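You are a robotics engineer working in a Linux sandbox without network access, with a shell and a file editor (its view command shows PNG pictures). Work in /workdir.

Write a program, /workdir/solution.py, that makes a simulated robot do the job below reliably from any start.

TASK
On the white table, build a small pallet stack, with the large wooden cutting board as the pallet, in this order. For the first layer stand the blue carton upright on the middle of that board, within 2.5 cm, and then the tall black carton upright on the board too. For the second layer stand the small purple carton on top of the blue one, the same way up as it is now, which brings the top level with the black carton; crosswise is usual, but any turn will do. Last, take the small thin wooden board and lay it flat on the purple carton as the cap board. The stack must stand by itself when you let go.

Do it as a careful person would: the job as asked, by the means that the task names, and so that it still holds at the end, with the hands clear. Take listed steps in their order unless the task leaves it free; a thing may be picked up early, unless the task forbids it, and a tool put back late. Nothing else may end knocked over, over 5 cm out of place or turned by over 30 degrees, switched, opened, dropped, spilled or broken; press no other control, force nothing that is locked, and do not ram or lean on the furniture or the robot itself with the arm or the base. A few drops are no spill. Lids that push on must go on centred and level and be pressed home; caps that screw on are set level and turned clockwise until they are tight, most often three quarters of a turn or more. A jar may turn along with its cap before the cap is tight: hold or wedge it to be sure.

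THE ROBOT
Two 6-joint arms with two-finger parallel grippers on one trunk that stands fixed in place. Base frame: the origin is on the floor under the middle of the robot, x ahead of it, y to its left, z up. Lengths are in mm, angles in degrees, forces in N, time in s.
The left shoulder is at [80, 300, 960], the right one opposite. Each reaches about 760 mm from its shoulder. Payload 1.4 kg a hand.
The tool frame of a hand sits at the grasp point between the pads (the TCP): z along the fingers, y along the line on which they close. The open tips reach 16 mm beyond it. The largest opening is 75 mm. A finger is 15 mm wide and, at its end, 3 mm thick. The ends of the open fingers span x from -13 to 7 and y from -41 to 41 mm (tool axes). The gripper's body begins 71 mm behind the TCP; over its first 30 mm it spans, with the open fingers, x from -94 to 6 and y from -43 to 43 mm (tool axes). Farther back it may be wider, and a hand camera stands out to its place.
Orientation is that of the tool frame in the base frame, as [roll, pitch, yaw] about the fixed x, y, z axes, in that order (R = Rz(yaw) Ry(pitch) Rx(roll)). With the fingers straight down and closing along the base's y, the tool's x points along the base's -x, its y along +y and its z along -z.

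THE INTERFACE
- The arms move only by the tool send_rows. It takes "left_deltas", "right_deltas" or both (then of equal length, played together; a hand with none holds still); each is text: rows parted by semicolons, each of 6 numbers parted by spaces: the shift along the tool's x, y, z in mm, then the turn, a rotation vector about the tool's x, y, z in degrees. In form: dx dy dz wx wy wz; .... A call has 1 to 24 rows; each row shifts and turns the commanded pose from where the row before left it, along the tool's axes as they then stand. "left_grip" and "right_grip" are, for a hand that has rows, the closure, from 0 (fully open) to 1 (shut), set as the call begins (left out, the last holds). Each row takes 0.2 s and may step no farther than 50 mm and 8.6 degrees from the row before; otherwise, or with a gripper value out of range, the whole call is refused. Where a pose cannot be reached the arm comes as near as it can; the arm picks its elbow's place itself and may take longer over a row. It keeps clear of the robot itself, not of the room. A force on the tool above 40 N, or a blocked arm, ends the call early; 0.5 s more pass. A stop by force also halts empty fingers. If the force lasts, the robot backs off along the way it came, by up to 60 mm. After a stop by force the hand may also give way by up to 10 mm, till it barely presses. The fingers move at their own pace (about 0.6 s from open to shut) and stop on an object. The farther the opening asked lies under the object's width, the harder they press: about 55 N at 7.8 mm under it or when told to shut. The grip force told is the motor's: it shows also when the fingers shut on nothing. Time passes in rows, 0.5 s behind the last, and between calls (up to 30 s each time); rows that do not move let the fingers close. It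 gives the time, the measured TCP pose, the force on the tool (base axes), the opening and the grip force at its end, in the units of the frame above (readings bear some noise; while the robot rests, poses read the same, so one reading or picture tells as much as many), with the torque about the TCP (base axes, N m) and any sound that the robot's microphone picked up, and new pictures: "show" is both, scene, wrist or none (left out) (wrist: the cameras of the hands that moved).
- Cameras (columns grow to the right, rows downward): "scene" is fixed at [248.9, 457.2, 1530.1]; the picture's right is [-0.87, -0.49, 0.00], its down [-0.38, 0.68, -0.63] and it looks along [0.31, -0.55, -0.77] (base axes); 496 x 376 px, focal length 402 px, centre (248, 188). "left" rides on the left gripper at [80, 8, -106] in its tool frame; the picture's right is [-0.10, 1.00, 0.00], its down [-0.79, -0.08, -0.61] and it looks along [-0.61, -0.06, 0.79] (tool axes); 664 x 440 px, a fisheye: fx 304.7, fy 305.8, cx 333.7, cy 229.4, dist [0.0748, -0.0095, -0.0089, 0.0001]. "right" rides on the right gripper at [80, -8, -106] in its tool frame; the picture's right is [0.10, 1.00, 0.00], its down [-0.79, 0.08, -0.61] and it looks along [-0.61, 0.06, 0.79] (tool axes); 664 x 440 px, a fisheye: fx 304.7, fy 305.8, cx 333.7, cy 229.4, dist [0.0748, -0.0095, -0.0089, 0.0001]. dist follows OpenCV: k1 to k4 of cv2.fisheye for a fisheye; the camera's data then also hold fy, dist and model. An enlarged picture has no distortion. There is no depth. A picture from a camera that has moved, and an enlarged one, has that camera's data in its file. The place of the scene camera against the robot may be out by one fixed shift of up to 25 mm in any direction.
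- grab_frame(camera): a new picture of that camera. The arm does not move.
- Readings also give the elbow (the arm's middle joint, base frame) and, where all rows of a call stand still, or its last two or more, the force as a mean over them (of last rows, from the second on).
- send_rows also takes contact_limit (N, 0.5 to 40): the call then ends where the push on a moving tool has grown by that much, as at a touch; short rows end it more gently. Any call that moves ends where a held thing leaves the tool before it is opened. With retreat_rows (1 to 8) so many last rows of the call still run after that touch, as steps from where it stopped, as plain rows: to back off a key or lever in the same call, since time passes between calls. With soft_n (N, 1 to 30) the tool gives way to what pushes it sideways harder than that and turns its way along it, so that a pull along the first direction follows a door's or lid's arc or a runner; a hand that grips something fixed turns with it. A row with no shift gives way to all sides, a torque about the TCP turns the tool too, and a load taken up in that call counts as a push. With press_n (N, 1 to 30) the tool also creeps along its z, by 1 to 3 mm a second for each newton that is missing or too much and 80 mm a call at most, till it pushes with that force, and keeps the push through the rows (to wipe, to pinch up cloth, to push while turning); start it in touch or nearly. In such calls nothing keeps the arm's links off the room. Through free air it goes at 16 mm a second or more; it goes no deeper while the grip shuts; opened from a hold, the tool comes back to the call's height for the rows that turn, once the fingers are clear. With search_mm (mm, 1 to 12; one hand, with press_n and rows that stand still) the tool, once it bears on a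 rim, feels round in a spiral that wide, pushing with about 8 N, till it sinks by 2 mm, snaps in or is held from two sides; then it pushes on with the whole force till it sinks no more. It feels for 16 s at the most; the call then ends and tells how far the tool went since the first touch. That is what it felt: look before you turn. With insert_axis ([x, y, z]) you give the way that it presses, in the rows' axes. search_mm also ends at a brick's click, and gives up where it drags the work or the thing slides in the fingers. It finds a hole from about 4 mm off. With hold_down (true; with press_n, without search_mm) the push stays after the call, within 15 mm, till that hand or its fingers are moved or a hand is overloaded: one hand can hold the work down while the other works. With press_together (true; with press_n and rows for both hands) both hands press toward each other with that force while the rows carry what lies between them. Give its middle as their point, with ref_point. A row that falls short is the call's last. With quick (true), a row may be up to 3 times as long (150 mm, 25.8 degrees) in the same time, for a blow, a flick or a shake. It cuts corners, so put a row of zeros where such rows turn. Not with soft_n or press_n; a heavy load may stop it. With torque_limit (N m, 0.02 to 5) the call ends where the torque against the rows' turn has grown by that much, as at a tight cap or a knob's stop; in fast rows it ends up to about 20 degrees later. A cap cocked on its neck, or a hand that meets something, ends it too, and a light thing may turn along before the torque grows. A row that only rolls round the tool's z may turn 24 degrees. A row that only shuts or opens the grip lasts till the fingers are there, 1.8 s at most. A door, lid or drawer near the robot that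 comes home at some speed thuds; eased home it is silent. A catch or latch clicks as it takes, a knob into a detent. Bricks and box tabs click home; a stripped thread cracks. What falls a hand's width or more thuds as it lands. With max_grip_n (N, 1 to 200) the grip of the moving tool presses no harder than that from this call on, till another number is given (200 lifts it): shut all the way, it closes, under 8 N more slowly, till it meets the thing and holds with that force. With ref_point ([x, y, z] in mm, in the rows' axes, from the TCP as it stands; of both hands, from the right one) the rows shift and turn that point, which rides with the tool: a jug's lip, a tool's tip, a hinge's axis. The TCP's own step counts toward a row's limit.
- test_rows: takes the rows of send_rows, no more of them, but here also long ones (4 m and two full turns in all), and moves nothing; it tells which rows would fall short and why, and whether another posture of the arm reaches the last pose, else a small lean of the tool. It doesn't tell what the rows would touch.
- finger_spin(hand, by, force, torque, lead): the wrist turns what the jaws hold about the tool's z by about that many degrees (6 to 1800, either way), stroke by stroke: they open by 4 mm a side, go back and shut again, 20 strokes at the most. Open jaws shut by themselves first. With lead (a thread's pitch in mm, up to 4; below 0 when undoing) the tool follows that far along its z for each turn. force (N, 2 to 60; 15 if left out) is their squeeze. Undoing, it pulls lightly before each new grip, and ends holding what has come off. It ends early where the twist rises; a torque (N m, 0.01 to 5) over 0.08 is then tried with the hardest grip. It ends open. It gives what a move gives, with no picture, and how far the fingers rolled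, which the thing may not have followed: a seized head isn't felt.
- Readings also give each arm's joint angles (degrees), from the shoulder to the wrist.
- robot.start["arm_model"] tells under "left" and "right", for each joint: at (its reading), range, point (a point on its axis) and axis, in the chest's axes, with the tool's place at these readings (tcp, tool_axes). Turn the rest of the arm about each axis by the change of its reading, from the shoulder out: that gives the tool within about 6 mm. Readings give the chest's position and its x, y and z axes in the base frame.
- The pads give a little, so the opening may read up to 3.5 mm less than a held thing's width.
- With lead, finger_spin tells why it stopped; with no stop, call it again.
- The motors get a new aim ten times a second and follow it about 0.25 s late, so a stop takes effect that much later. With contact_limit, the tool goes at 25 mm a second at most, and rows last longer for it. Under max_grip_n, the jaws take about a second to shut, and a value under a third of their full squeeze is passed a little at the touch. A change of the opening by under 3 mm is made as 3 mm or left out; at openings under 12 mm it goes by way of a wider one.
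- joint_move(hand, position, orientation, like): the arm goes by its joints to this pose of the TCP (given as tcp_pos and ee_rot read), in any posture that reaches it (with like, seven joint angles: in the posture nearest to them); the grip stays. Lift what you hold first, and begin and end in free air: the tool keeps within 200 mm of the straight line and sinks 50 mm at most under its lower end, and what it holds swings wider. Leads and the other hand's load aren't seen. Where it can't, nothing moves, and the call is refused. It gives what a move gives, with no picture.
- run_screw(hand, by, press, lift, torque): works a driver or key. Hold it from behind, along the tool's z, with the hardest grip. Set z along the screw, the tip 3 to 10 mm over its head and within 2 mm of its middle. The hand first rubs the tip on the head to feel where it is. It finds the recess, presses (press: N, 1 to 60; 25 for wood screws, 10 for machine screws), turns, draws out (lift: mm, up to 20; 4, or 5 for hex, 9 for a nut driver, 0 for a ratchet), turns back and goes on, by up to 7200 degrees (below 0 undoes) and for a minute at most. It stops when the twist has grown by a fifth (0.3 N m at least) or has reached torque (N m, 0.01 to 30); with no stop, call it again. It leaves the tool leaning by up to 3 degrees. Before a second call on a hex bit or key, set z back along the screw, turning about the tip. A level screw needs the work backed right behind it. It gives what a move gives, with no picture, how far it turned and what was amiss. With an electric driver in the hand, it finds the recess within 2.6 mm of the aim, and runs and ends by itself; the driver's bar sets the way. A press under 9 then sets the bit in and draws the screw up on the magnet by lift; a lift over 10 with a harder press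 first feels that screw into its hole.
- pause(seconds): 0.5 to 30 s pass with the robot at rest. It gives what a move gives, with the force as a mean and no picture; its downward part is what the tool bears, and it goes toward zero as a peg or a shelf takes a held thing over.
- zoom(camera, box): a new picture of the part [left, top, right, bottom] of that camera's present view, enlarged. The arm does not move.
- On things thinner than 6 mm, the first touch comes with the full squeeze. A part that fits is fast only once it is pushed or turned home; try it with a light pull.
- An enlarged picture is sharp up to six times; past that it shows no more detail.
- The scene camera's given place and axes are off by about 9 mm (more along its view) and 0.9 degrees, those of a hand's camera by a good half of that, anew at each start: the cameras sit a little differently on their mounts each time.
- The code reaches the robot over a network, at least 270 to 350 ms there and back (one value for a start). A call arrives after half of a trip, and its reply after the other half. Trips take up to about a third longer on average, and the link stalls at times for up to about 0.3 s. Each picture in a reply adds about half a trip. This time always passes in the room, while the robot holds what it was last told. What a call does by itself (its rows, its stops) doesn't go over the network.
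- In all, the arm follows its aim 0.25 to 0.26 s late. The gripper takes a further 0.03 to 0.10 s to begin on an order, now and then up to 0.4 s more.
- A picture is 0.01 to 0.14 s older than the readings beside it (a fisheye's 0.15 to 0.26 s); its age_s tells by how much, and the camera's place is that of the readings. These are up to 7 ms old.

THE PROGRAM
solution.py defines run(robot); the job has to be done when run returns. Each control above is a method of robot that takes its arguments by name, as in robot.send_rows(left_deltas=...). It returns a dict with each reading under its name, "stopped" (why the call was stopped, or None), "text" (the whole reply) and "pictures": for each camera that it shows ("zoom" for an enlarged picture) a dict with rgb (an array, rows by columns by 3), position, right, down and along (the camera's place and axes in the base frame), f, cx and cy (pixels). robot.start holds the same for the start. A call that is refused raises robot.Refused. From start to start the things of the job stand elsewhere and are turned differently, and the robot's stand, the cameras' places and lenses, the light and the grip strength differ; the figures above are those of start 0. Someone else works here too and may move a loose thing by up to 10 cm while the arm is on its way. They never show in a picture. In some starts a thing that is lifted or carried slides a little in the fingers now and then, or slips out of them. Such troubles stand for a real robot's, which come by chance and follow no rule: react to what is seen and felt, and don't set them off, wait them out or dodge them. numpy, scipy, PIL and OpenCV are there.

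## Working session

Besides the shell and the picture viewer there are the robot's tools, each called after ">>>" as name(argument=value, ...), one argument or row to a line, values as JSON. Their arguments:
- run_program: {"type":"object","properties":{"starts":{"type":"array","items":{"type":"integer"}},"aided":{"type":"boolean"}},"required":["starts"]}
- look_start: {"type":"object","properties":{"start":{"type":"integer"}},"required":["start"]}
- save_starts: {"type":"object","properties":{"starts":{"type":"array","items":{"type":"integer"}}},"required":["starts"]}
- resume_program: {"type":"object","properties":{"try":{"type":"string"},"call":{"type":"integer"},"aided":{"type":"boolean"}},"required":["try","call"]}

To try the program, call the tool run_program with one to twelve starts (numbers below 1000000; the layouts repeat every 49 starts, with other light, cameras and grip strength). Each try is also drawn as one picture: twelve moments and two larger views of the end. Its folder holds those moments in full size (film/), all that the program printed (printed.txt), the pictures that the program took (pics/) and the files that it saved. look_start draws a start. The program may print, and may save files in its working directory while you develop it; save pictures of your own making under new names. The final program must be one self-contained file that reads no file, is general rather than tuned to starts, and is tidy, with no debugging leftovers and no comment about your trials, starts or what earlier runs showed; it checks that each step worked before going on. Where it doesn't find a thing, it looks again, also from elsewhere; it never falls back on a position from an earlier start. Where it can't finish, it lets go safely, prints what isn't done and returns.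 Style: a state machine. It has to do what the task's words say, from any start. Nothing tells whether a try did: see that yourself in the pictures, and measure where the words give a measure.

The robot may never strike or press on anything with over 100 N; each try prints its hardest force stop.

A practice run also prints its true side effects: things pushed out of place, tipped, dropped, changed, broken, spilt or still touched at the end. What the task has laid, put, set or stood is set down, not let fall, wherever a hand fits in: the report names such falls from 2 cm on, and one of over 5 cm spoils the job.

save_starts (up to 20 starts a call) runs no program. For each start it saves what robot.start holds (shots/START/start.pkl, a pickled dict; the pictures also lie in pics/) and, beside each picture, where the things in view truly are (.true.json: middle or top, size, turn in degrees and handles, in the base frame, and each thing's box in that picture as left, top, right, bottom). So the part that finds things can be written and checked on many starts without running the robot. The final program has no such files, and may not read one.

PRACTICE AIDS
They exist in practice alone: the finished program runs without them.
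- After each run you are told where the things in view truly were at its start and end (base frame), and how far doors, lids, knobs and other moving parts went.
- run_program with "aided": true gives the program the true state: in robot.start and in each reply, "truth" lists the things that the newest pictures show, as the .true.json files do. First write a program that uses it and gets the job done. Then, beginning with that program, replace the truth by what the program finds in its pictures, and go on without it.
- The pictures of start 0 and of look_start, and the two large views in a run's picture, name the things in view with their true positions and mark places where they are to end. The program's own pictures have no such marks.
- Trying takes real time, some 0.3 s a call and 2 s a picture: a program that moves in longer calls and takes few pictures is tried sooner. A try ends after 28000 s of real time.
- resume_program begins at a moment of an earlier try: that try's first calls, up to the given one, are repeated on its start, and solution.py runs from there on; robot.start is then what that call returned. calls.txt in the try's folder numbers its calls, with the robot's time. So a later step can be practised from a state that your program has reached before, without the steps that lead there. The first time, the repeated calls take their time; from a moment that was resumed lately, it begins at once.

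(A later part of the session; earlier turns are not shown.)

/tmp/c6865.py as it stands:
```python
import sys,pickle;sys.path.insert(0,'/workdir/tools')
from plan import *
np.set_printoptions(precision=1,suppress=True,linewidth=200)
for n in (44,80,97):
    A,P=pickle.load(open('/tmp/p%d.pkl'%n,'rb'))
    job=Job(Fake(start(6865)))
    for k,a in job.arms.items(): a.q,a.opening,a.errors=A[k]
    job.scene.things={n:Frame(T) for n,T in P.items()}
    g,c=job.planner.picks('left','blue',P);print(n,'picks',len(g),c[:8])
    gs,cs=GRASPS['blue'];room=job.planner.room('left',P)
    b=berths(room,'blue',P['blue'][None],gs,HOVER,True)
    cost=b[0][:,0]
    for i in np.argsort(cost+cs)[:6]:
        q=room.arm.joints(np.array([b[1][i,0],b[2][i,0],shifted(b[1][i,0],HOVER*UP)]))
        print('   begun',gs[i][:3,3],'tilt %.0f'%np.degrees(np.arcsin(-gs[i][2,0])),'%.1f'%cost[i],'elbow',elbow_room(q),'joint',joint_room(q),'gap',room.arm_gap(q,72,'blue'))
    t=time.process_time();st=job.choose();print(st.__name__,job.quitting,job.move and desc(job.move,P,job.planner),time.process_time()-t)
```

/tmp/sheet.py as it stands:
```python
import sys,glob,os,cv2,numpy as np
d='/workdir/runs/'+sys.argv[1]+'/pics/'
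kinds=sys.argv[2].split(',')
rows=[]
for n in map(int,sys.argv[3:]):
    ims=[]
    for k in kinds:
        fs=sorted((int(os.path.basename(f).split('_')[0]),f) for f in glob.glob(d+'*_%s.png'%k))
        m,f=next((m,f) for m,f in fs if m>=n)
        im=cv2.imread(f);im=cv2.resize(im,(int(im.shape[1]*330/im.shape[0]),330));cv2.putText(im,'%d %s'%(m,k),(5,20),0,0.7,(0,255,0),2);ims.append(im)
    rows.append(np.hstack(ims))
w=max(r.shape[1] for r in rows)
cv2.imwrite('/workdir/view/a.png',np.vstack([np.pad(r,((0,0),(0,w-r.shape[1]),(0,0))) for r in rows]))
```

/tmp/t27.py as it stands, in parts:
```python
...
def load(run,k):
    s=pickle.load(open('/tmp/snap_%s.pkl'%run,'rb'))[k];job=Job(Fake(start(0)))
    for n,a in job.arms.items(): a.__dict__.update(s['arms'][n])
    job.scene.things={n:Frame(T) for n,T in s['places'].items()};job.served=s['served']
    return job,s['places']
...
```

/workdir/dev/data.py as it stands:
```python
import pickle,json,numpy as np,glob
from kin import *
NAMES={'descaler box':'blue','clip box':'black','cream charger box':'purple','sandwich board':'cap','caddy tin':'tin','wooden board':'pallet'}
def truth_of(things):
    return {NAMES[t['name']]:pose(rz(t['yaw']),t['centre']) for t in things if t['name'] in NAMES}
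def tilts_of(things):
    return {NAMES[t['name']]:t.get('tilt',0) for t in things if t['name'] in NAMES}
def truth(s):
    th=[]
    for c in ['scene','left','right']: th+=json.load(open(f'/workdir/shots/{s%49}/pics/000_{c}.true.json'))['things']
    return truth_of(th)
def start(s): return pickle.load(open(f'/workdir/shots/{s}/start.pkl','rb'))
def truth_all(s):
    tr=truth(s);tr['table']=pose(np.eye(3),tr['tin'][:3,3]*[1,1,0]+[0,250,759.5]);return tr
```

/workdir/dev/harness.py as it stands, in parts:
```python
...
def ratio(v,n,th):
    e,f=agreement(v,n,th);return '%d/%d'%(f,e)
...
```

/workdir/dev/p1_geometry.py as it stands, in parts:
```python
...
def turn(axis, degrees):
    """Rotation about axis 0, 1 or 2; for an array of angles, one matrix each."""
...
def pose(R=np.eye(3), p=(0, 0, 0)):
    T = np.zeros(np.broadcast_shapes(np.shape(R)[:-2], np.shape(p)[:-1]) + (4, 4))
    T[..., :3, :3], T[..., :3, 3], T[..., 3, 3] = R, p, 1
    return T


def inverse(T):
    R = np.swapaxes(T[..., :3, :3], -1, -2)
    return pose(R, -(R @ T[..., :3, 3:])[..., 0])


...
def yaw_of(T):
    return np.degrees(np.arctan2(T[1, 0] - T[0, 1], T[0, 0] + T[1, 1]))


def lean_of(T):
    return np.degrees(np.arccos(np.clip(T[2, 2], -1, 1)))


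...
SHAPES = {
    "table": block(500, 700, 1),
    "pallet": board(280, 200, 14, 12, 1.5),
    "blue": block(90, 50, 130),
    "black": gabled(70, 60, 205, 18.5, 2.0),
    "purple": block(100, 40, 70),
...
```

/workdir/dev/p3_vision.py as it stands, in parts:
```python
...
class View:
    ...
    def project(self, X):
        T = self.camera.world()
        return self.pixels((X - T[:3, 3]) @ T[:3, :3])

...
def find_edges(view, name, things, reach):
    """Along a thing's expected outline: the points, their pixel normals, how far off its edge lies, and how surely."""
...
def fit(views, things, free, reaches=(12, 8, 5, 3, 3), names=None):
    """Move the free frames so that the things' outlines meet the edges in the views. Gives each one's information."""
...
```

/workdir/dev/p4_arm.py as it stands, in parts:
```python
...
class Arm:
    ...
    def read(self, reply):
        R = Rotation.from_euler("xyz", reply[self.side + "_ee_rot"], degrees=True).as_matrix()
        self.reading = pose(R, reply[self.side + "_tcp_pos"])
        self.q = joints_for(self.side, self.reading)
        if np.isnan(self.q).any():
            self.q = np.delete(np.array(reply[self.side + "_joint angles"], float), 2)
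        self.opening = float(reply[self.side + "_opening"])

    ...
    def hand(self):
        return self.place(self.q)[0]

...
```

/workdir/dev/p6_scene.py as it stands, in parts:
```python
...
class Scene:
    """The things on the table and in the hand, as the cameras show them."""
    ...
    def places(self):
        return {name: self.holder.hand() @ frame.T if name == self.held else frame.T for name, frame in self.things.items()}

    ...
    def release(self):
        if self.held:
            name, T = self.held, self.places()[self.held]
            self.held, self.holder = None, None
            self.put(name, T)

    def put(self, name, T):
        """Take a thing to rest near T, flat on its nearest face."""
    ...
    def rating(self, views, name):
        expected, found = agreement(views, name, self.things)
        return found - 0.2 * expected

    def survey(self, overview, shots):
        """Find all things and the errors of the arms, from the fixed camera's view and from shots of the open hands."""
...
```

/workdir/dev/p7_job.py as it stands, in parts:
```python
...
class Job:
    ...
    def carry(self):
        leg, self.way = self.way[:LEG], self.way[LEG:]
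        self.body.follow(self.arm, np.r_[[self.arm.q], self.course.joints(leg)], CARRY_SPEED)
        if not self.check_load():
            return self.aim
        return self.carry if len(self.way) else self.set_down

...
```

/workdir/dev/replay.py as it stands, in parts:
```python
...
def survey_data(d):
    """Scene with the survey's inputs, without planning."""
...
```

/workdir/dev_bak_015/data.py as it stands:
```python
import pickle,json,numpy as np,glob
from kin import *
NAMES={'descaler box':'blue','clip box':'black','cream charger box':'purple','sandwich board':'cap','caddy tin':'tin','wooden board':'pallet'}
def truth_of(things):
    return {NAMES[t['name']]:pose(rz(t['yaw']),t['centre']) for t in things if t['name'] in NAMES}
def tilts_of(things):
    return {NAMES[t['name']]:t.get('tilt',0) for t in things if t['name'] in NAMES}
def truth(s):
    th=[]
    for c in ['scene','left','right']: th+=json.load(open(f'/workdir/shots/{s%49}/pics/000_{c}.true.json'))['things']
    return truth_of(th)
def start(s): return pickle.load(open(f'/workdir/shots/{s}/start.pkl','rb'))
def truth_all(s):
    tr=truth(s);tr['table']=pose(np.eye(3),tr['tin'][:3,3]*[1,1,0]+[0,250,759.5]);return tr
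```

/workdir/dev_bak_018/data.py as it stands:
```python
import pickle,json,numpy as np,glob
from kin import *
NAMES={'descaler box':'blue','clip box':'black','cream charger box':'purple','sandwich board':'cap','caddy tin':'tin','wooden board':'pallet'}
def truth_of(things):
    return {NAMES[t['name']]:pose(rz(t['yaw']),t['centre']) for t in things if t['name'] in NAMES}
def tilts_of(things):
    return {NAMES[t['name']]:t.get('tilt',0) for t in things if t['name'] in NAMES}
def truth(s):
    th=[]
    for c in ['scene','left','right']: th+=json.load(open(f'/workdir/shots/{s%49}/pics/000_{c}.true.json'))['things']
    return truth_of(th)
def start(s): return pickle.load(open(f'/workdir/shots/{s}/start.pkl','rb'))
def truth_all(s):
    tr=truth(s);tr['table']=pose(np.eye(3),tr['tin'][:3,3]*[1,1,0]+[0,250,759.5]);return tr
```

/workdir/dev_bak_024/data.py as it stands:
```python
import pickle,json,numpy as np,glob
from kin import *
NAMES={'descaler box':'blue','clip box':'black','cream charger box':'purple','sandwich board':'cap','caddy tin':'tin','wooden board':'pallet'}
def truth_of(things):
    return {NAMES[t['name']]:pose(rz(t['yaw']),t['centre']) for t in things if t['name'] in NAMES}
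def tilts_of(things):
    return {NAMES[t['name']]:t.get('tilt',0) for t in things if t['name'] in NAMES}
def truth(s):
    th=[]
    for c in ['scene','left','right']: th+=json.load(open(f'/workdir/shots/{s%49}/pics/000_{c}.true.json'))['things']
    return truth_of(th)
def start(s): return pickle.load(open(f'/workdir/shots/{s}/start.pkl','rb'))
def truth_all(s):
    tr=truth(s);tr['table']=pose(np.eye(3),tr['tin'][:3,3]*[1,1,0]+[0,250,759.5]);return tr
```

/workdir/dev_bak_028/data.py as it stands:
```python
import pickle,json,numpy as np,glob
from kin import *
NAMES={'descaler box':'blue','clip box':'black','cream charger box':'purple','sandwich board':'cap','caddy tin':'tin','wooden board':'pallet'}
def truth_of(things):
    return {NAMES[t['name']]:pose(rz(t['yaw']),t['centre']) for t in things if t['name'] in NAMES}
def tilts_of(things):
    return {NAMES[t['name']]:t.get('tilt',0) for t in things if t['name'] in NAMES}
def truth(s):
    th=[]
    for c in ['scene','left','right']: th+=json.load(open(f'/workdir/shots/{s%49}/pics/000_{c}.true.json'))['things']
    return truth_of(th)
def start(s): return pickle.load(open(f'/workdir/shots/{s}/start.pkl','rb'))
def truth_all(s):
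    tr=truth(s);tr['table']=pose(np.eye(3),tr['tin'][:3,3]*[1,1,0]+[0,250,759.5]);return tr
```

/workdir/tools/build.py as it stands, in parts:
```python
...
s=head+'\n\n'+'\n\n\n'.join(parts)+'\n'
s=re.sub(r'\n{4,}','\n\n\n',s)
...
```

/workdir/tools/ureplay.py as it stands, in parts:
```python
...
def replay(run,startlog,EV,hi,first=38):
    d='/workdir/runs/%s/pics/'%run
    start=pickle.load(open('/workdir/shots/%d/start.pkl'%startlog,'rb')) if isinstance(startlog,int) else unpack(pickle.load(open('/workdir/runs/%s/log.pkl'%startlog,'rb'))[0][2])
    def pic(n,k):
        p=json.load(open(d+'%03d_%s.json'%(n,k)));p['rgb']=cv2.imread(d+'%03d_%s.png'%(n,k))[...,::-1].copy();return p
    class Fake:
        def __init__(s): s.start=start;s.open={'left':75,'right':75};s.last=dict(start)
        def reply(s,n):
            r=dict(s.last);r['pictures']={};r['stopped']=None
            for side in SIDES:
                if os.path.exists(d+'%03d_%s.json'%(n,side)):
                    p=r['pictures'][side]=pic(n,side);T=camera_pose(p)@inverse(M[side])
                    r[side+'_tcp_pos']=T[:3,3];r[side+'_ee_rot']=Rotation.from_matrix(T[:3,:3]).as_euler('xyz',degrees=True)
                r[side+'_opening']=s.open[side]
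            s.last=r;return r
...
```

```bash
cd /workdir && cat > /tmp/u6865.py <<'E'
import sys;sys.path.insert(0,'/workdir/tools')
from ureplay import *
import plan
EV={64:('blue','left')}
for w,n,sc,views in replay('029_start6865',6865,EV,100):
    if w=='before' and n==80:
        F=sc.body.robot;F.open['left']=72;r=F.reply(80)
        for a in sc.arms.values(): a.read(r)
        print('held at',sc.places()['blue'][:3,3]);sc.release();print(sc.places()['blue'][:3,3],yaw_of(sc.places()['blue']))
    if w=='after':
        P=sc.places();m='blue';a=sc.arms['left']
        print(n,sc.held,P[m][:3,3].round(),'yaw %.0f lean %.1f'%(yaw_of(P[m]),lean_of(P[m])),'+'.join(harness.ratio([v],m,sc.things) for v in views),'hand',(inverse(P[m])@a.hand())[:3,3],'q',a.q,sc.lost,sc.vague,flush=True)
        pickle.dump(({k:(a.q,a.opening,a.errors) for k,a in sc.arms.items()},P),open('/tmp/p%d.pkl'%n,'wb'))
E
timeout 500 python3 /tmp/u6865.py; sed -i 's/for n in (44,80,97)/for n in (80,84,97)/' /tmp/c6865.py; timeout 400 python3 /tmp/c6865.py
```

```text
survey True
44 None [774. 176. 825.] yaw -1 lean 0.0 44/46+6/10+25/28 hand [-44.4  98.3 169.8] q [ 3.1 52.  52.5 10.3 90.8 -5.7] set() set()
47 None [774. 177. 825.] yaw -1 lean 0.0 57/62+6/10+25/28 hand [-35.1  53.9 137.9] q [ 7.1 57.  50.2  7.9 94.1  0.1] set() set()
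51 None [774. 177. 825.] yaw -1 lean 0.0 69/70+6/9+18/22 hand [-30.1  11.4 109.4] q [10.7 61.4 48.6  4.7 96.8  5.6] set() set()
56 None [774. 177. 825.] yaw -1 lean 0.0 77/77+6/9+17/20 hand [-28.3  -7.   99.7] q [12.3 63.1 48.1  2.7 98.1  7.9] set() set()
64 None [774. 178. 825.] yaw -1 lean 0.0 137/148+6/9+16/19 hand [-12.2  -3.8  37.4] q [11.4 74.3 39.7  0.4 97.4  7. ] set() set()
73 blue [773. 178. 844.] yaw -1 lean 0.2 104/116+3/6+12/19 hand [-11.4   0.   34.9] q [10.9 73.7 36.3  4.8 97.   6.8] set() set()
held at [770.3 126.5 902.6]
[770.3 126.5 825.1] -2.8657040788658468
80 None [768. 189. 825.] yaw 39 lean 0.0 46/70+0/0+7/11 hand [-47.9 -39.6 112.1] q [15.3 67.1 41.9 -0.9 99.2  7.6] set() set()
84 None [766. 170. 825.] yaw -2 lean 0.0 67/68+6/9+18/21 hand [-14.3   5.1 117. ] q [11.3 62.8 46.4  2.5 95.8  2.8] set() set()
87 None [766. 170. 825.] yaw -1 lean 0.0 69/75+5/9+25/28 hand [-24.   50.  122.3] q [ 7.5 59.3 48.9  7.4 93.  -1.9] set() set()
91 None [766. 169. 825.] yaw -1 lean 0.0 73/78+5/9+25/28 hand [-42.6  91.8 124.6] q [ 4.  55.  53.  12.1 90.1 -6.9] set() set()
97 None [766. 169. 825.] yaw -2 lean 0.0 36/38+5/9+25/28 hand [-475.   295.3  197.1] q [-46.7   0.9  96.9  76.2  49.9 -72. ] set() set()
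80 picks 0 []
   begun [ 0.  0. 39.] tilt -50 inf elbow [-99. -99. -99.] joint [-99. -99. -99.] gap [nan nan nan]
   begun [-10.   0.  39.] tilt -50 inf elbow [-99. -99. -99.] joint [-99. -99. -99.] gap [nan nan nan]
   begun [ 0.  0. 39.] tilt -40 inf elbow [-99. -99. -99.] joint [-99. -99. -99.] gap [nan nan nan]
   begun [-10.   0.  39.] tilt -40 inf elbow [-99. -99. -99.] joint [-99. -99. -99.] gap [nan nan nan]
   begun [ 0.  0. 39.] tilt -30 inf elbow [-99. -99. -99.] joint [-99. -99. -99.] gap [nan nan nan]
   begun [-10.   0.  39.] tilt -30 inf elbow [-99. -99. -99.] joint [-99. -99. -99.] gap [nan nan nan]
withdraw no safe way was found to move the blue carton None 1.6394255560000002
84 picks 3 [6.5 8.9 9.5]
   begun [-10.   0.  39.] tilt 70 4.1 elbow [20.4 27.6 19.4] joint [31.4 38.6 30.4] gap [10.4 49.6 23.3]
   begun [ 0.  0. 39.] tilt 70 7.1 elbow [10.9 20.4  9.3] joint [21.9 31.4 20.3] gap [ 7.5 49.6 19.8]
   begun [-20.   0.  39.] tilt 70 4.9 elbow [27.7 33.6 26.8] joint [38.7 44.6 37.8] gap [ 5.4 46.9 22.4]
   begun [ 0.  0. 39.] tilt -50 inf elbow [-99. -99. -99.] joint [-99. -99. -99.] gap [nan nan nan]
   begun [ 0.  0. 39.] tilt -30 inf elbow [-99. -99. -99.] joint [-99. -99. -99.] gap [nan nan nan]
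   begun [-10.   0.  39.] tilt -50 inf elbow [-99. -99. -99.] joint [-99. -99. -99.] gap [nan nan nan]
fetch None *blu l 4.1/0.9 t70 b10 d26 11.78611284
97 picks 3 [ 7.1  9.3 10. ]
   begun [-10.   0.  39.] tilt 70 3.6 elbow [19.2 26.6 18.1] joint [30.2 37.6 29.1] gap [ 9.  49.8 22. ]
   begun [-20.   0.  39.] tilt 70 3.8 elbow [26.8 32.8 25.8] joint [37.8 43.8 36.8] gap [ 5.9 47.4 22.9]
   begun [ 0.  0. 39.] tilt 70 7.2 elbow [ 9.1 19.2  7.4] joint [20.1 30.2 18.4] gap [ 6.  49.8 18.4]
   begun [ 0.  0. 39.] tilt -50 inf elbow [-99. -99. -99.] joint [-99. -99. -99.] gap [nan nan nan]
   begun [ 0.  0. 39.] tilt -30 inf elbow [-99. -99. -99.] joint [-99. -99. -99.] gap [nan nan nan]
   begun [-10.   0.  39.] tilt -50 inf elbow [-99. -99. -99.] joint [-99. -99. -99.] gap [nan nan nan]
fetch None *blu l 3.6/0.9 t70 b10 d26 12.491625056
```

View /workdir/runs/029_start6868/film.png

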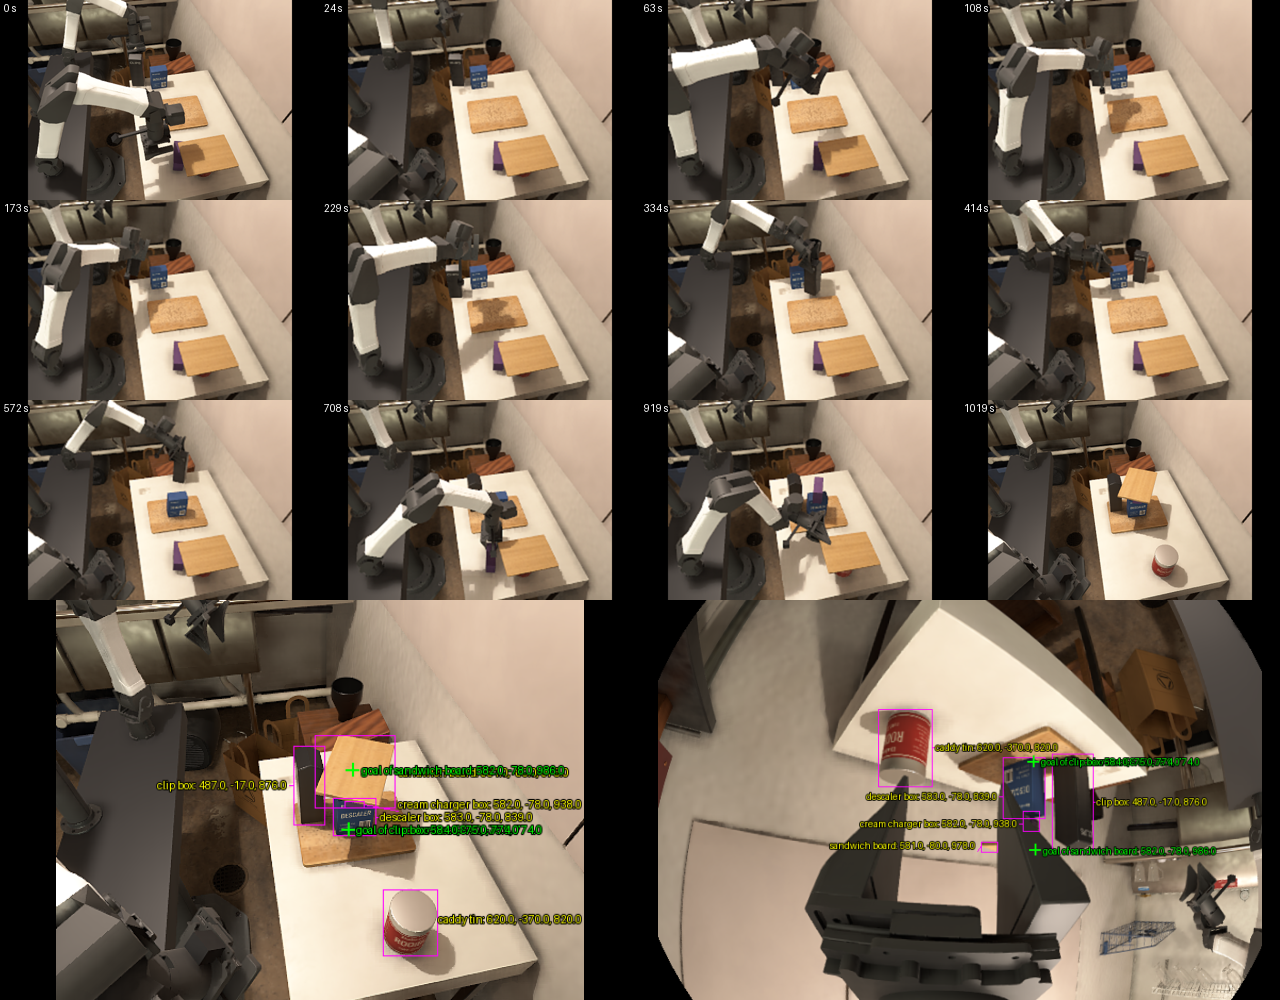

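```bash
cd /workdir && grep -n joint_move runs/029_start6868/calls.txt; python3 - <<'E'
import glob,json,os,numpy as np
np.set_printoptions(precision=0,suppress=True,linewidth=200)
d='/workdir/runs/029_start6868/pics/'
ns=sorted({int(os.path.basename(f).split('_')[0]) for f in glob.glob(d+'*_left.json')})
out=[]
for n in ns:
    if os.path.exists(d+'%03d_right.json'%n):
        l=json.load(open(d+'%03d_left.json'%n));r=json.load(open(d+'%03d_right.json'%n))
        out.append('%d L%s R%s'%(n,np.array(l['position']),np.array(r['position'])))
for i in range(0,len(out),3): print('   '.join(out[i:i+3]))
E
```

```text
58:58 147.8 s joint_move
62:62 164.0 s joint_move
0 L[316. 310. 995.] R[ 318. -310.  991.]   11 L[ 197.  557. 1054.] R[ 198. -557. 1055.]   40 L[ 197.  558. 1056.] R[ 392. -434. 1011.]
43 L[ 197.  558. 1056.] R[ 414. -399. 1003.]   49 L[ 197.  557. 1056.] R[440. -91. 948.]   52 L[ 197.  557. 1056.] R[424. -41. 943.]
57 L[ 197.  557. 1056.] R[410. -12. 937.]   64 L[ 197.  557. 1056.] R[385.  67. 896.]   72 L[ 197.  557. 1056.] R[388.  60. 896.]
78 L[ 196.  557. 1056.] R[378.  58. 910.]   83 L[ 196.  557. 1056.] R[362.  87. 932.]   88 L[ 196.  557. 1056.] R[374.  65. 953.]
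91 L[ 196.  557. 1056.] R[384.  30. 962.]   95 L[ 196.  557. 1056.] R[393.  -5. 967.]   100 L[ 196.  557. 1056.] R[393. -28. 934.]
105 L[ 196.  557. 1056.] R[384.   5. 986.]   109 L[ 196.  557. 1056.] R[ 401.  -24. 1036.]   112 L[ 196.  557. 1056.] R[ 424.  -77. 1030.]
122 L[ 278.  253. 1046.] R[ 193. -556. 1053.]   126 L[ 266.  211. 1032.] R[ 193. -556. 1053.]   129 L[ 253.  183. 1021.] R[ 193. -556. 1053.]
133 L[ 237.  160. 1007.] R[ 193. -556. 1053.]   136 L[220. 137. 996.] R[ 192. -556. 1053.]   139 L[201. 115. 986.] R[ 192. -556. 1053.]
144 L[176. 126. 941.] R[ 192. -556. 1053.]   148 L[203. 132. 935.] R[ 192. -556. 1053.]   155 L[280. 134. 890.] R[ 192. -556. 1053.]
161 L[279. 133. 917.] R[ 192. -556. 1053.]   165 L[331. 136. 922.] R[ 191. -556. 1053.]   168 L[385. 137. 926.] R[ 191. -556. 1053.]
171 L[447. 144. 931.] R[ 191. -556. 1053.]   175 L[508. 152. 936.] R[ 191. -556. 1053.]   178 L[538. 183. 934.] R[ 191. -556. 1053.]
181 L[552. 217. 922.] R[ 191. -556. 1053.]   184 L[561. 243. 911.] R[ 191. -556. 1053.]   188 L[563. 245. 908.] R[ 191. -556. 1054.]
192 L[565. 244. 901.] R[ 191. -556. 1054.]   198 L[493. 285. 950.] R[ 190. -556. 1054.]   201 L[465. 279. 927.] R[ 190. -556. 1054.]
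204 L[462. 257. 927.] R[ 190. -556. 1054.]   207 L[455. 235. 929.] R[ 190. -556. 1054.]   211 L[446. 213. 931.] R[ 190. -556. 1054.]
214 L[439. 192. 934.] R[ 190. -556. 1054.]   217 L[430. 170. 936.] R[ 190. -556. 1054.]   221 L[407. 142. 920.] R[ 190. -555. 1054.]
224 L[387. 122. 906.] R[ 190. -555. 1054.]   227 L[365. 108. 891.] R[ 190. -555. 1054.]   231 L[341.  96. 878.] R[ 190. -555. 1054.]
235 L[306. 116. 839.] R[ 190. -555. 1054.]   239 L[319. 149. 832.] R[ 190. -555. 1054.]   243 L[328. 153. 837.] R[ 190. -555. 1054.]
249 L[416. 151. 805.] R[ 190. -555. 1054.]   254 L[417. 153. 828.] R[ 190. -555. 1054.]   257 L[432. 105. 846.] R[ 190. -555. 1054.]
261 L[447.  57. 862.] R[ 190. -555. 1054.]   264 L[457.   4. 862.] R[ 190. -555. 1054.]   267 L[463. -54. 845.] R[ 190. -555. 1054.]
270 L[464. -66. 840.] R[ 190. -555. 1054.]   273 L[463. -69. 833.] R[ 190. -555. 1054.]   278 L[464. -70. 823.] R[ 190. -555. 1054.]
283 L[376. -62. 858.] R[ 190. -555. 1054.]   287 L[372. -99. 912.] R[ 190. -555. 1054.]   290 L[406. -65. 929.] R[ 190. -555. 1054.]
294 L[ 514.  110. 1006.] R[ 190. -555. 1054.]   297 L[519. 160. 998.] R[ 190. -555. 1054.]   300 L[519. 210. 990.] R[ 190. -555. 1054.]
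303 L[514. 258. 988.] R[ 190. -555. 1054.]   307 L[503. 302. 981.] R[ 190. -555. 1054.]   312 L[496. 287. 937.] R[ 190. -555. 1054.]
322 L[564. 240. 890.] R[ 190. -555. 1054.]   332 L[562. 242. 916.] R[ 190. -555. 1054.]   335 L[542. 226. 937.] R[ 190. -555. 1054.]
338 L[521. 211. 936.] R[ 190. -555. 1054.]   341 L[508. 193. 935.] R[ 190. -555. 1054.]   345 L[496. 170. 939.] R[ 190. -555. 1054.]
348 L[487. 140. 939.] R[ 190. -555. 1054.]   351 L[499. 114. 926.] R[ 190. -555. 1054.]   354 L[496. 113. 915.] R[ 190. -555. 1054.]
357 L[496. 112. 909.] R[ 190. -555. 1054.]   363 L[498. 189. 950.] R[ 190. -555. 1054.]   366 L[493. 238. 960.] R[ 190. -555. 1054.]
372 L[ 194.  538. 1051.] R[ 476. -462. 1062.]   375 L[ 194.  538. 1051.] R[ 490. -434. 1044.]   378 L[ 193.  538. 1051.] R[ 504. -404. 1028.]
382 L[ 193.  538. 1051.] R[ 515. -370. 1013.]   385 L[ 193.  538. 1051.] R[ 523. -338.  996.]   389 L[ 193.  538. 1051.] R[ 532. -321.  968.]
392 L[ 193.  538. 1051.] R[ 536. -319.  947.]   396 L[ 193.  538. 1051.] R[ 538. -313.  929.]   401 L[ 193.  538. 1051.] R[ 524. -354.  902.]
411 L[ 192.  538. 1051.] R[ 434. -354.  974.]   415 L[ 192.  538. 1051.] R[ 435. -376.  980.]   418 L[ 192.  538. 1052.] R[ 436. -390.  962.]
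421 L[ 192.  538. 1052.] R[ 436. -399.  948.]   424 L[ 192.  538. 1052.] R[ 439. -405.  940.]   427 L[ 192.  538. 1052.] R[ 428. -425.  909.]
432 L[ 192.  538. 1052.] R[ 413. -442.  879.]   437 L[ 192.  538. 1052.] R[ 409. -446.  806.]   445 L[ 192.  538. 1052.] R[ 413. -447.  834.]
448 L[ 192.  538. 1052.] R[ 426. -410.  871.]   451 L[ 192.  538. 1052.] R[ 445. -372.  910.]   455 L[ 192.  538. 1052.] R[ 456. -335.  947.]
458 L[ 192.  538. 1052.] R[ 472. -315.  972.]   461 L[ 192.  538. 1052.] R[ 486. -282.  987.]   464 L[ 192.  538. 1052.] R[ 506. -244.  986.]
467 L[ 192.  538. 1052.] R[ 541. -206.  963.]   470 L[ 192.  538. 1052.] R[ 546. -206.  951.]   474 L[ 192.  538. 1052.] R[ 545. -206.  948.]
480 L[ 192.  538. 1052.] R[ 523. -280. 1004.]   483 L[ 192.  538. 1052.] R[ 553. -284. 1004.]   486 L[ 191.  538. 1052.] R[ 582. -290. 1009.]
489 L[ 191.  538. 1052.] R[ 603. -294. 1017.]   493 L[ 191.  538. 1052.] R[ 600. -306. 1014.]   496 L[ 191.  538. 1052.] R[ 588. -316. 1012.]
499 L[ 191.  538. 1052.] R[ 570. -324. 1011.]   502 L[ 191.  538. 1052.] R[ 547. -329. 1012.]   507 L[ 191.  538. 1052.] R[ 520. -320.  992.]
510 L[ 191.  538. 1052.] R[ 504. -312.  973.]   513 L[ 191.  538. 1052.] R[ 482. -302.  954.]   516 L[ 191.  538. 1052.] R[ 456. -296.  935.]
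519 L[ 191.  538. 1052.] R[ 430. -290.  920.]   522 L[ 191.  538. 1052.] R[ 399. -284.  906.]   526 L[ 191.  538. 1052.] R[ 373. -281.  896.]
532 L[ 191.  538. 1052.] R[ 422. -323.  896.]   538 L[ 191.  538. 1052.] R[ 422. -327.  934.]   542 L[ 191.  538. 1052.] R[ 408. -319.  964.]
545 L[ 191.  538. 1052.] R[ 402. -309.  994.]   548 L[ 191.  538. 1052.] R[ 399. -300. 1025.]   551 L[ 191.  538. 1052.] R[ 405. -288. 1040.]
554 L[ 191.  538. 1052.] R[ 420. -270. 1045.]   557 L[ 191.  538. 1052.] R[ 434. -249. 1045.]   560 L[ 191.  538. 1052.] R[ 446. -232. 1022.]
563 L[ 191.  538. 1052.] R[ 446. -236. 1008.]   567 L[ 191.  538. 1052.] R[ 445. -240.  999.]   573 L[ 191.  538. 1052.] R[ 424. -292.  986.]
576 L[ 191.  538. 1052.] R[ 436. -322. 1001.]   579 L[ 191.  538. 1052.] R[ 444. -354. 1012.]   583 L[ 191.  538. 1052.] R[ 454. -385. 1019.]
586 L[ 191.  538. 1052.] R[ 458. -410. 1022.]   589 L[ 191.  538. 1052.] R[ 457. -435. 1027.]   592 L[ 191.  538. 1052.] R[ 453. -462. 1031.]
598 L[ 191.  538. 1052.] R[ 188. -556. 1053.]
```

```bash
cd /workdir && python3 /tmp/sheet.py 029_start6868 right,left,zoom 57 64 72 78 83; sed -n 44,72p runs/029_start6868/calls.txt | tr '\n' ';'
```

```text
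44 113.7 s zoom;45 117.4 s send_rows;46 119.5 s send_rows;47 120.7 s send_rows;48 123.1 s send_rows;49 124.1 s send_rows;50 124.9 s zoom;51 126.8 s send_rows;52 128.0 s send_rows;53 129.8 s send_rows;54 131.1 s send_rows;55 132.1 s send_rows;56 132.9 s zoom;57 146.8 s send_rows;58 147.8 s joint_move;59 149.7 s send_rows;60 150.7 s send_rows;61 151.5 s zoom;62 164.0 s joint_move;63 165.8 s send_rows;64 166.8 s send_rows;65 167.6 s zoom;66 171.7 s send_rows;67 173.1 s send_rows;68 174.2 s send_rows;69 174.9 s zoom;70 178.8 s send_rows;71 179.8 s send_rows;72 180.6 s zoom;
```

View /workdir/view/a.png

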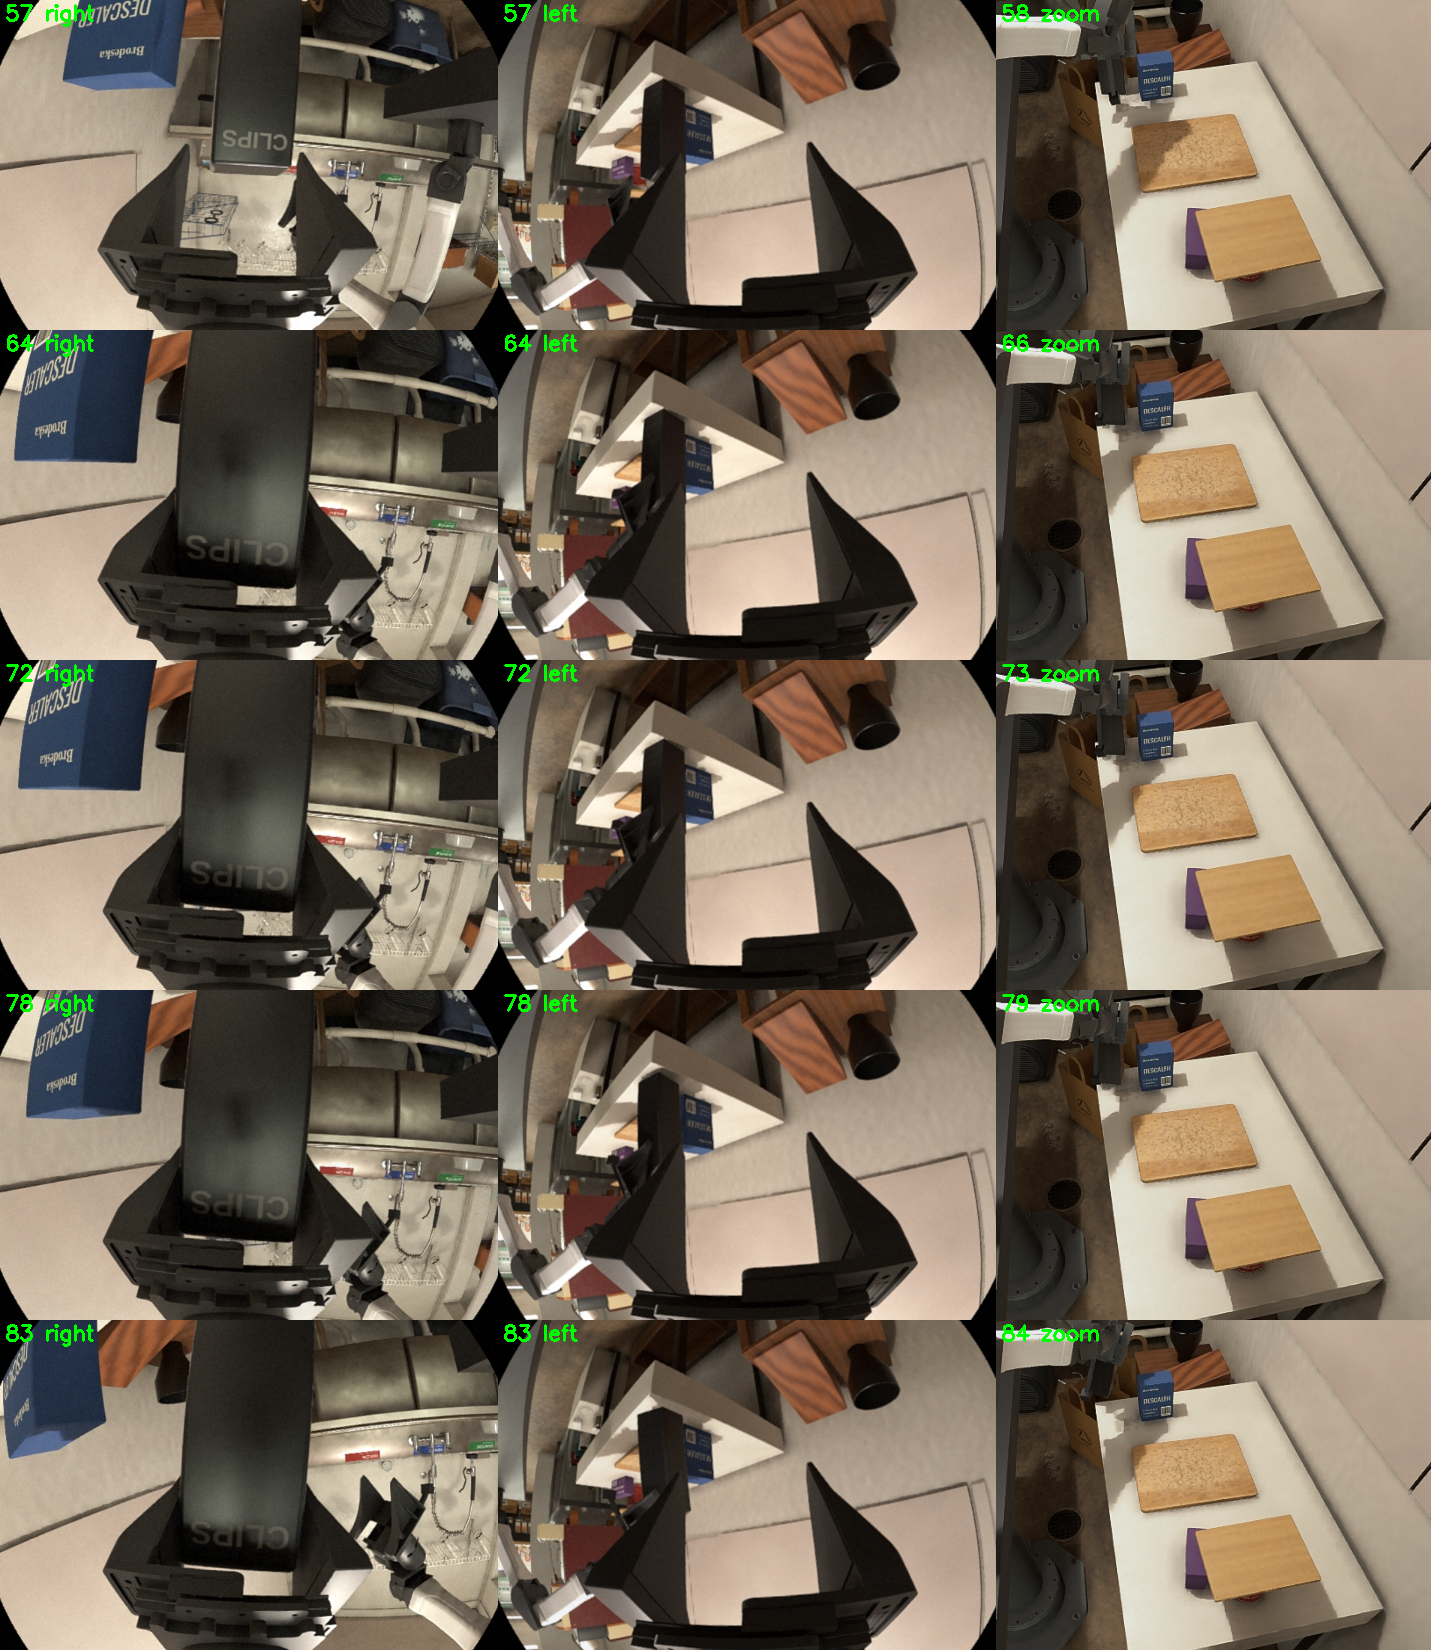

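```bash
cd /workdir && cat > /tmp/u6868.py <<'E'
import sys;sys.path.insert(0,'/workdir/tools')
from ureplay import *
def both(sc,views):
    known=sc.things['black'];out=[]
    for a in (0,90):
        sc.put('black',known.T@pose(turn(2,a)));fit(views,sc.things,[sc.things['black']],(9,6,4,3),['black'])
        out.append('%d: yaw %.0f %s r %.1f'%(a,yaw_of(sc.things['black'].T),'+'.join(harness.ratio([v],'black',sc.things) for v in views),sc.rating(views,'black')))
    sc.things['black']=known;return out
for w,n,sc,views in replay('029_start6868',6868,{},66):
    if w=='after':
        P=sc.places();m='black'
        print(n,P[m][:3,3].round(),'yaw %.0f'%yaw_of(P[m]),'+'.join(harness.ratio([v],m,sc.things) for v in views),both(sc,views),flush=True)
E
timeout 500 python3 /tmp/u6868.py; cat dev/perc.py; cat /tmp/tune.py | head -40
```

```text
survey True
40 [432. 202. 863.] yaw 83 38/50+20/47+20/41 ['0: yaw 77 33/52+31/47+28/41 r 65.6', '90: yaw 175 30/52+39/50+21/39 r 63.3']
43 [431. 202. 863.] yaw 83 38/50+18/50+14/35 ['0: yaw 78 36/53+29/50+20/35 r 59.3', '90: yaw 175 30/53+31/51+18/35 r 53.4']
49 [430. 204. 863.] yaw 81 39/51+66/92+6/6 ['0: yaw 80 41/53+68/92+6/6 r 85.1', '90: yaw 167 37/50+71/98+6/6 r 84.5']
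52 [431. 202. 863.] yaw 76 39/50+71/90+4/6 ['0: yaw 75 38/52+71/90+4/5 r 84.9', '90: yaw 172 33/53+78/95+4/5 r 85.3']
57 [433. 199. 862.] yaw 72 39/50+70/100+1/6 ['0: yaw 71 40/53+72/101+2/6 r 84.1', '90: yaw 167 38/51+50/104+3/8 r 60.9']
64 [434. 196. 862.] yaw 72 26/38+50/63+4/12 ['0: yaw 71 26/38+50/62+3/12 r 58.8', '90: yaw 175 30/42+41/66+10/11 r 58.6']
"""Replay only the perception of a recorded run."""
from replay import *
from data import truth_of,tilts_of
import time
np.set_printoptions(precision=1,suppress=True,linewidth=200)
class Feed:
    def __init__(s,log): s.log=log;s.i=0;s.start=unpack(log[0][2])
    def send_rows(s,**k): r=unpack(s.log[s.i][2]);s.i+=1;return {**r,'stopped':None}
    def zoom(s,**k):
        assert s.log[s.i][0]=='zoom';r=unpack(s.log[s.i][2]);s.i+=1;return r
def looks(d,upto=10**9):
    """yields (call, scene, views, truth, tilts, gauge) after each full look"""
    got={}
    p6_scene.DEBUG=lambda kind,sc,shots,views: got.update(views=views,shots=shots)
    sc,ov,shots=survey_data(d);log=sc.body.robot.log;ok=sc.survey(ov,shots)
    first=next(i for i,(n,k,r) in enumerate(log) if 'left_grip' in k or 'right_grip' in k)
    truth={};tilts={}
    for n,k,r in log[:first]:
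        if r.get('truth'): truth.update(truth_of(r['truth']))
    if not truth:
        from data import truth_all
        truth=truth_all(int(d.split('start')[-1]));truth.pop('table');aided=False
    else: aided=True
    P=sc.places();G=harness.gauge(P,truth,[n for n in truth if n in P])
    yield 0,sc,got['views'],dict(truth),tilts,G
    feed=sc.body.robot=Feed(log);i=first
    while i<min(len(log),upto+1):
        n,k,r=log[i]
        if r.get('truth'): truth.update(truth_of(r['truth']));tilts.update(tilts_of(r['truth']))
        if n=='send_rows':
            for a in sc.arms.values(): a.read(r)
            for s,a in sc.arms.items():
                g=k.get(s+'_grip')
                if g==1 and a.opening>4 and not sc.held:
                    P=sc.places();name=min(STEPS,key=lambda m:gap([(SHAPES[m],P[m])],a.hand()[None,None,:3,3])[0])
                    gr=inverse(P[name])@a.hand()
                    if name=='cap':
                        y=UP*np.sign(gr[2,1]);z=unit(gr[:3,2]*[1,1,0]);gr=pose(np.c_[np.cross(y,z),y,z],gr[:3,3]*[1,1,0])
                    sc.take(name,a,gr)
                elif g is not None and g<1 and sc.holder is a: sc.release()
            if k.get('show')=='wrist' and i+1<len(log) and log[i+1][0]=='zoom':
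                feed.i=i;sc.look();yield i,sc,got['views'],dict(truth) if aided else {},tilts,G
        i+=1
def errors(sc,truth,G):
    return {n:np.r_[(G@T)[:3,3]-truth[n][:3,3],0 if n=='tin' else (yaw_of(G@T)-yaw_of(truth[n])+90)%180-90] for n,T in sc.places().items() if n in truth}
if __name__=='__main__':
    v='-v' in sys.argv
    for a in [a for a in sys.argv[1:] if a!='-v']:
        d=rundir(a);E={};t0=time.process_time();k=0
        for i,sc,views,truth,tilts,G in looks(d):
            line=[];k+=1
            for n,e in errors(sc,truth,G).items():
                ex,f=agreement(views,n,sc.things)
                E.setdefault(n,[]).append((np.linalg.norm(e[:3]),abs(e[3]),f/ex if ex>15 else np.nan,i))
                if np.linalg.norm(e[:3])>6 or abs(e[3])>3.5 or (ex>15 and f<.45*ex): line.append('%s %s(%.0f,%.0f,%.0f,%.0f)'%(n.upper() if n==sc.held else n,'+'.join(harness.ratio([w],n,sc.things) for w in views),*e))
            if v and (line or sc.lost): print('  [%d]'%i,*line,sc.lost or '')
        print(d.split('/')[-1],'%d looks %.0fs'%(k,time.process_time()-t0),' '.join('%s %.0f@%d/%.0fd/%.2f'%(n[:3],np.max(np.array(e)[:,0]),e[np.argmax(np.array(e)[:,0])][3],np.max(np.array(e)[:,1]),np.nanmin(np.array(e)[:,2])) for n,e in E.items()),flush=True)
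import pickle,glob,numpy as np
from scipy.ndimage import maximum_filter1d
D=[o for f in sorted(glob.glob('/tmp/sl_*.pkl')) for o in pickle.load(open(f,'rb')) if o['fresh']]
print(len(D))
def rate(o,miss_own,miss_other,win,gw):
    R=o['rows'];order=np.argsort(R[:,1]);R=R[order];tot=np.zeros(len(R))
    for v in range(3):
        e,f,g=R[:,3+2*v],R[:,4+2*v],R[:,9+v]
        r=f-(miss_own if v==o['own'] else miss_other)*e-gw*g
        if v!=o['own'] and win: r=maximum_filter1d(r,2*win+1,mode='nearest')*0.8+0.2*r
        tot+=r
    return R[:,1],R[:,2],tot
def test(*par,stay=2,slope=30):
    fa=[];miss=[];n=0
    for o in D:
        g,z,r=rate(o,*par)
        gt=np.interp(o['true']+1.5,z[::-1],g[::-1])
        def decide(known):
            k=np.abs(g-known).argmin();s=r-stay*(np.arange(len(g))!=k)-np.abs(g-g[k])/slope
            return g[s.argmax()]
        if abs(decide(gt)-gt)>8: fa.append((o['run'],o['i'],round(gt),round(decide(gt))))
        if gt-o['first']>9:
            n+=1
            if abs(decide(o['first'])-gt)>8: miss.append((o['run'],o['i'],round(gt),round(decide(o['first']))))
        # a made-up earlier estimate 20 mm less slid can only be tested where such a row exists
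    return fa,miss,n
for par in [(.4,.4,0,.5),(.4,.4,2,.5),(.25,.4,0,.5),(.25,.4,2,.5),(.15,.4,2,.5),(.15,.3,2,.5),(.25,.4,3,.5),(.2,.4,2,1)]:
    fa,miss,n=test(*par);print(par,'false',len(fa),'missed',len(miss),'of',n,fa[:6],miss[:6])
```

```bash
cd /workdir && ls -d runs/*/log.pkl | wc -l && ls -d runs/*/log.pkl | sed 's/runs.//; s/_.*//' | uniq -c | tr '\n' ' ' && cat > /tmp/turn.py <<'E'
import sys;sys.path.insert(0,'/workdir/tools')
from ureplay import *
from data import truth_all
import os
def survey_of(run):
    got={}
    d='/workdir/runs/'+run
    if os.path.exists(d+'/log.pkl'):
        p6_scene.DEBUG=lambda kind,sc,shots,views: got.update(views=views,shots=shots)
        sc,ov,shots=survey_data(d);sc.survey(ov,shots);return sc,got['views'],got['shots']
    keep=p6_scene.Scene.survey
    class Done(Exception): pass
    def spy(s,ov,shots):
        keep(s,ov,shots);got.update(sc=s,views=[ov]+[x.view for x in shots],shots=shots);raise Done
    p6_scene.Scene.survey=spy
    try: next(replay(run,int(run.split('start')[1]),{},0))
    except Done: pass
    finally: p6_scene.Scene.survey=keep
    return got['sc'],got['views'],got['shots']
if __name__=='__main__':
  for run in sys.argv[1:]:
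    try: sc,views,shots=survey_of(run)
    except Exception as e: print(run,'ERR',repr(e));continue
    tr=truth_all(int(run.split('start')[1]))['black']
    for v in views: v.colours={k:c.astype(np.float16) for k,c in v.colours.items()}
    pickle.dump((sc.things,views,[s.hand for s in shots],tr),open('/tmp/sv/%s.pkl'%run,'wb'))
    print(run,'yaw err %.0f'%((yaw_of(sc.things['black'].T)-yaw_of(tr)+90)%180-90),flush=True)
E
df -h /tmp | tail -1; mkdir -p /tmp/sv; time python3 /tmp/turn.py 029_start6868 028_start4908; ls -la /tmp/sv
```

```text
82
      1 004       5 005       1 007       1 008       1 009       1 010       4 011      10 012       6 013      12 014      12 015      12 018       2 022       2 026      12 028 /dev/vda        252G   25G   57G  31% /
029_start6868 yaw err -82
028_start4908 yaw err -1
total 194408
drwxr-xr-x 2 agent agent     4096 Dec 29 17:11 .
drwxrwxrwt 6 root  root      4096 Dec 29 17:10 ..
-rw-r--r-- 1 agent agent 99531409 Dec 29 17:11 028_start4908.pkl
-rw-r--r-- 1 agent agent 99531409 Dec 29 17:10 029_start6868.pkl
real	0m32.537s
user	0m39.316s
sys	0m0.706s
```

```bash
cd /workdir && cat dev/viz.py; cat > /tmp/turn2.py <<'E'
import sys;sys.path.insert(0,'/workdir/tools')
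from ureplay import *
def load(run):
    things,views,hands,tr=pickle.load(open('/tmp/sv/%s.pkl'%run,'rb'))
    for v in views: v.colours={k:c.astype(np.float32) for k,c in v.colours.items()}
    sc=Scene.__new__(Scene);sc.things=things;sc.held=None
    return sc,views,hands,tr
if __name__=='__main__':
  sc,views,hands,tr=load(sys.argv[1]);K=sc.things['black'].T;rows=[]
  for a in (0,90,-20,20,70,110):
    sc.put('black',K@pose(turn(2,a)));fit(views,sc.things,[sc.things['black']],(9,6,4,3),['black']);T=sc.things['black'].T
    print(a,'yaw %.0f'%yaw_of(T),T[:3,3],' '.join(harness.ratio([v],'black',sc.things) for v in views),'%.1f'%sc.rating(views,'black'))
    if a in (0,90):
        ims=[]
        for v in views:
            X,normal,off,w=find_edges(v,'black',sc.things,4);uv=v.project(X)
            c=v.project(T[None,:3,3])[0];allp=v.project(carry(T,SHAPES['black'].corners));r=min(np.abs(allp-c).max()*1.15,200);s=240/(2*r)
            M=np.array([[s,0,120-s*c[0]],[0,s,120-s*c[1]]]);im=cv2.warpAffine(np.clip(255*(v.rgb/255)**0.6,0,255).astype(np.uint8),M,(240,240),flags=cv2.INTER_CUBIC)[...,::-1].copy()
            for p,o,ww in zip(uv,off,w): cv2.circle(im,tuple(int(x) for x in M@np.r_[p,1]),1,(0,255,0) if abs(o)<1.8 and ww>0.3 else (0,0,255),-1)
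            ims.append(im)
        ims+=[0*ims[0]]*(12-len(ims));rows+=[np.hstack(ims[:6]),np.hstack(ims[6:])]
  print('true',yaw_of(tr));cv2.imwrite('/workdir/view/a.png',np.vstack(rows))
E
python3 /tmp/turn2.py 029_start6868
```

```text
from p3_vision import *
from mont import mont
def overlay(view,things,S=1,names=None):
    im=cv2.resize(view.rgb.astype('u1'),None,fx=S,fy=S,interpolation=cv2.INTER_CUBIC)[:,:,::-1].copy()
    for n in names or things:
        X,nm,off,w=find_edges(view,n,things,4)
        for p,o,ww in zip(view.project(X),off,w):
            c=(0,255,0) if ww>.3 and abs(o)<1.8 else ((0,200,255) if ww>.3 else (0,0,255))
            cv2.circle(im,tuple(np.round(((p+.5)*S-.5)*16).astype(int)),16,c,-1,cv2.LINE_AA,4)
    return im
def classes(view):
    cols={'blue':(255,0,0),'purple':(255,0,255),'red':(0,0,255),'wood':(0,200,255),'black':(0,160,0),'white':(255,255,255)}
    im=np.clip(sum(view.colours[k][...,None]*np.array(c) for k,c in cols.items()),0,255).astype('u1')
    m=(view.robot_depth<1e4).astype('u1');im[cv2.morphologyEx(m,cv2.MORPH_GRADIENT,np.ones((2,2)))>0]=(255,255,0)
    return im
0 yaw 84 [432.4 202.1 862.5] 19/41 40/50 25/39 37/91 36/82 58/88 0/0 3/8 41/60 53/84 25/36 225.0
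90 yaw 170 [431.1 198.7 862.8] 16/39 15/50 24/40 63/90 43/83 69/87 0/0 9/11 39/60 64/86 8/36 239.5
-20 yaw 84 [432.4 202.1 862.5] 19/41 40/50 25/39 37/91 37/82 58/88 0/0 3/8 41/60 53/84 25/36 226.6
20 yaw 84 [432.5 202.2 862.5] 19/41 40/50 25/39 36/91 36/82 57/88 0/0 3/8 41/60 53/84 25/36 223.4
70 yaw 165 [431.7 201.  862.5] 17/40 12/49 26/40 59/93 6/83 75/88 0/0 9/11 49/60 76/86 8/36 225.0
110 yaw -179 [433.7 200.6 862.5] 7/39 36/49 14/41 32/91 38/83 65/88 0/0 3/8 5/60 60/84 7/37 156.0
true -14.0
```

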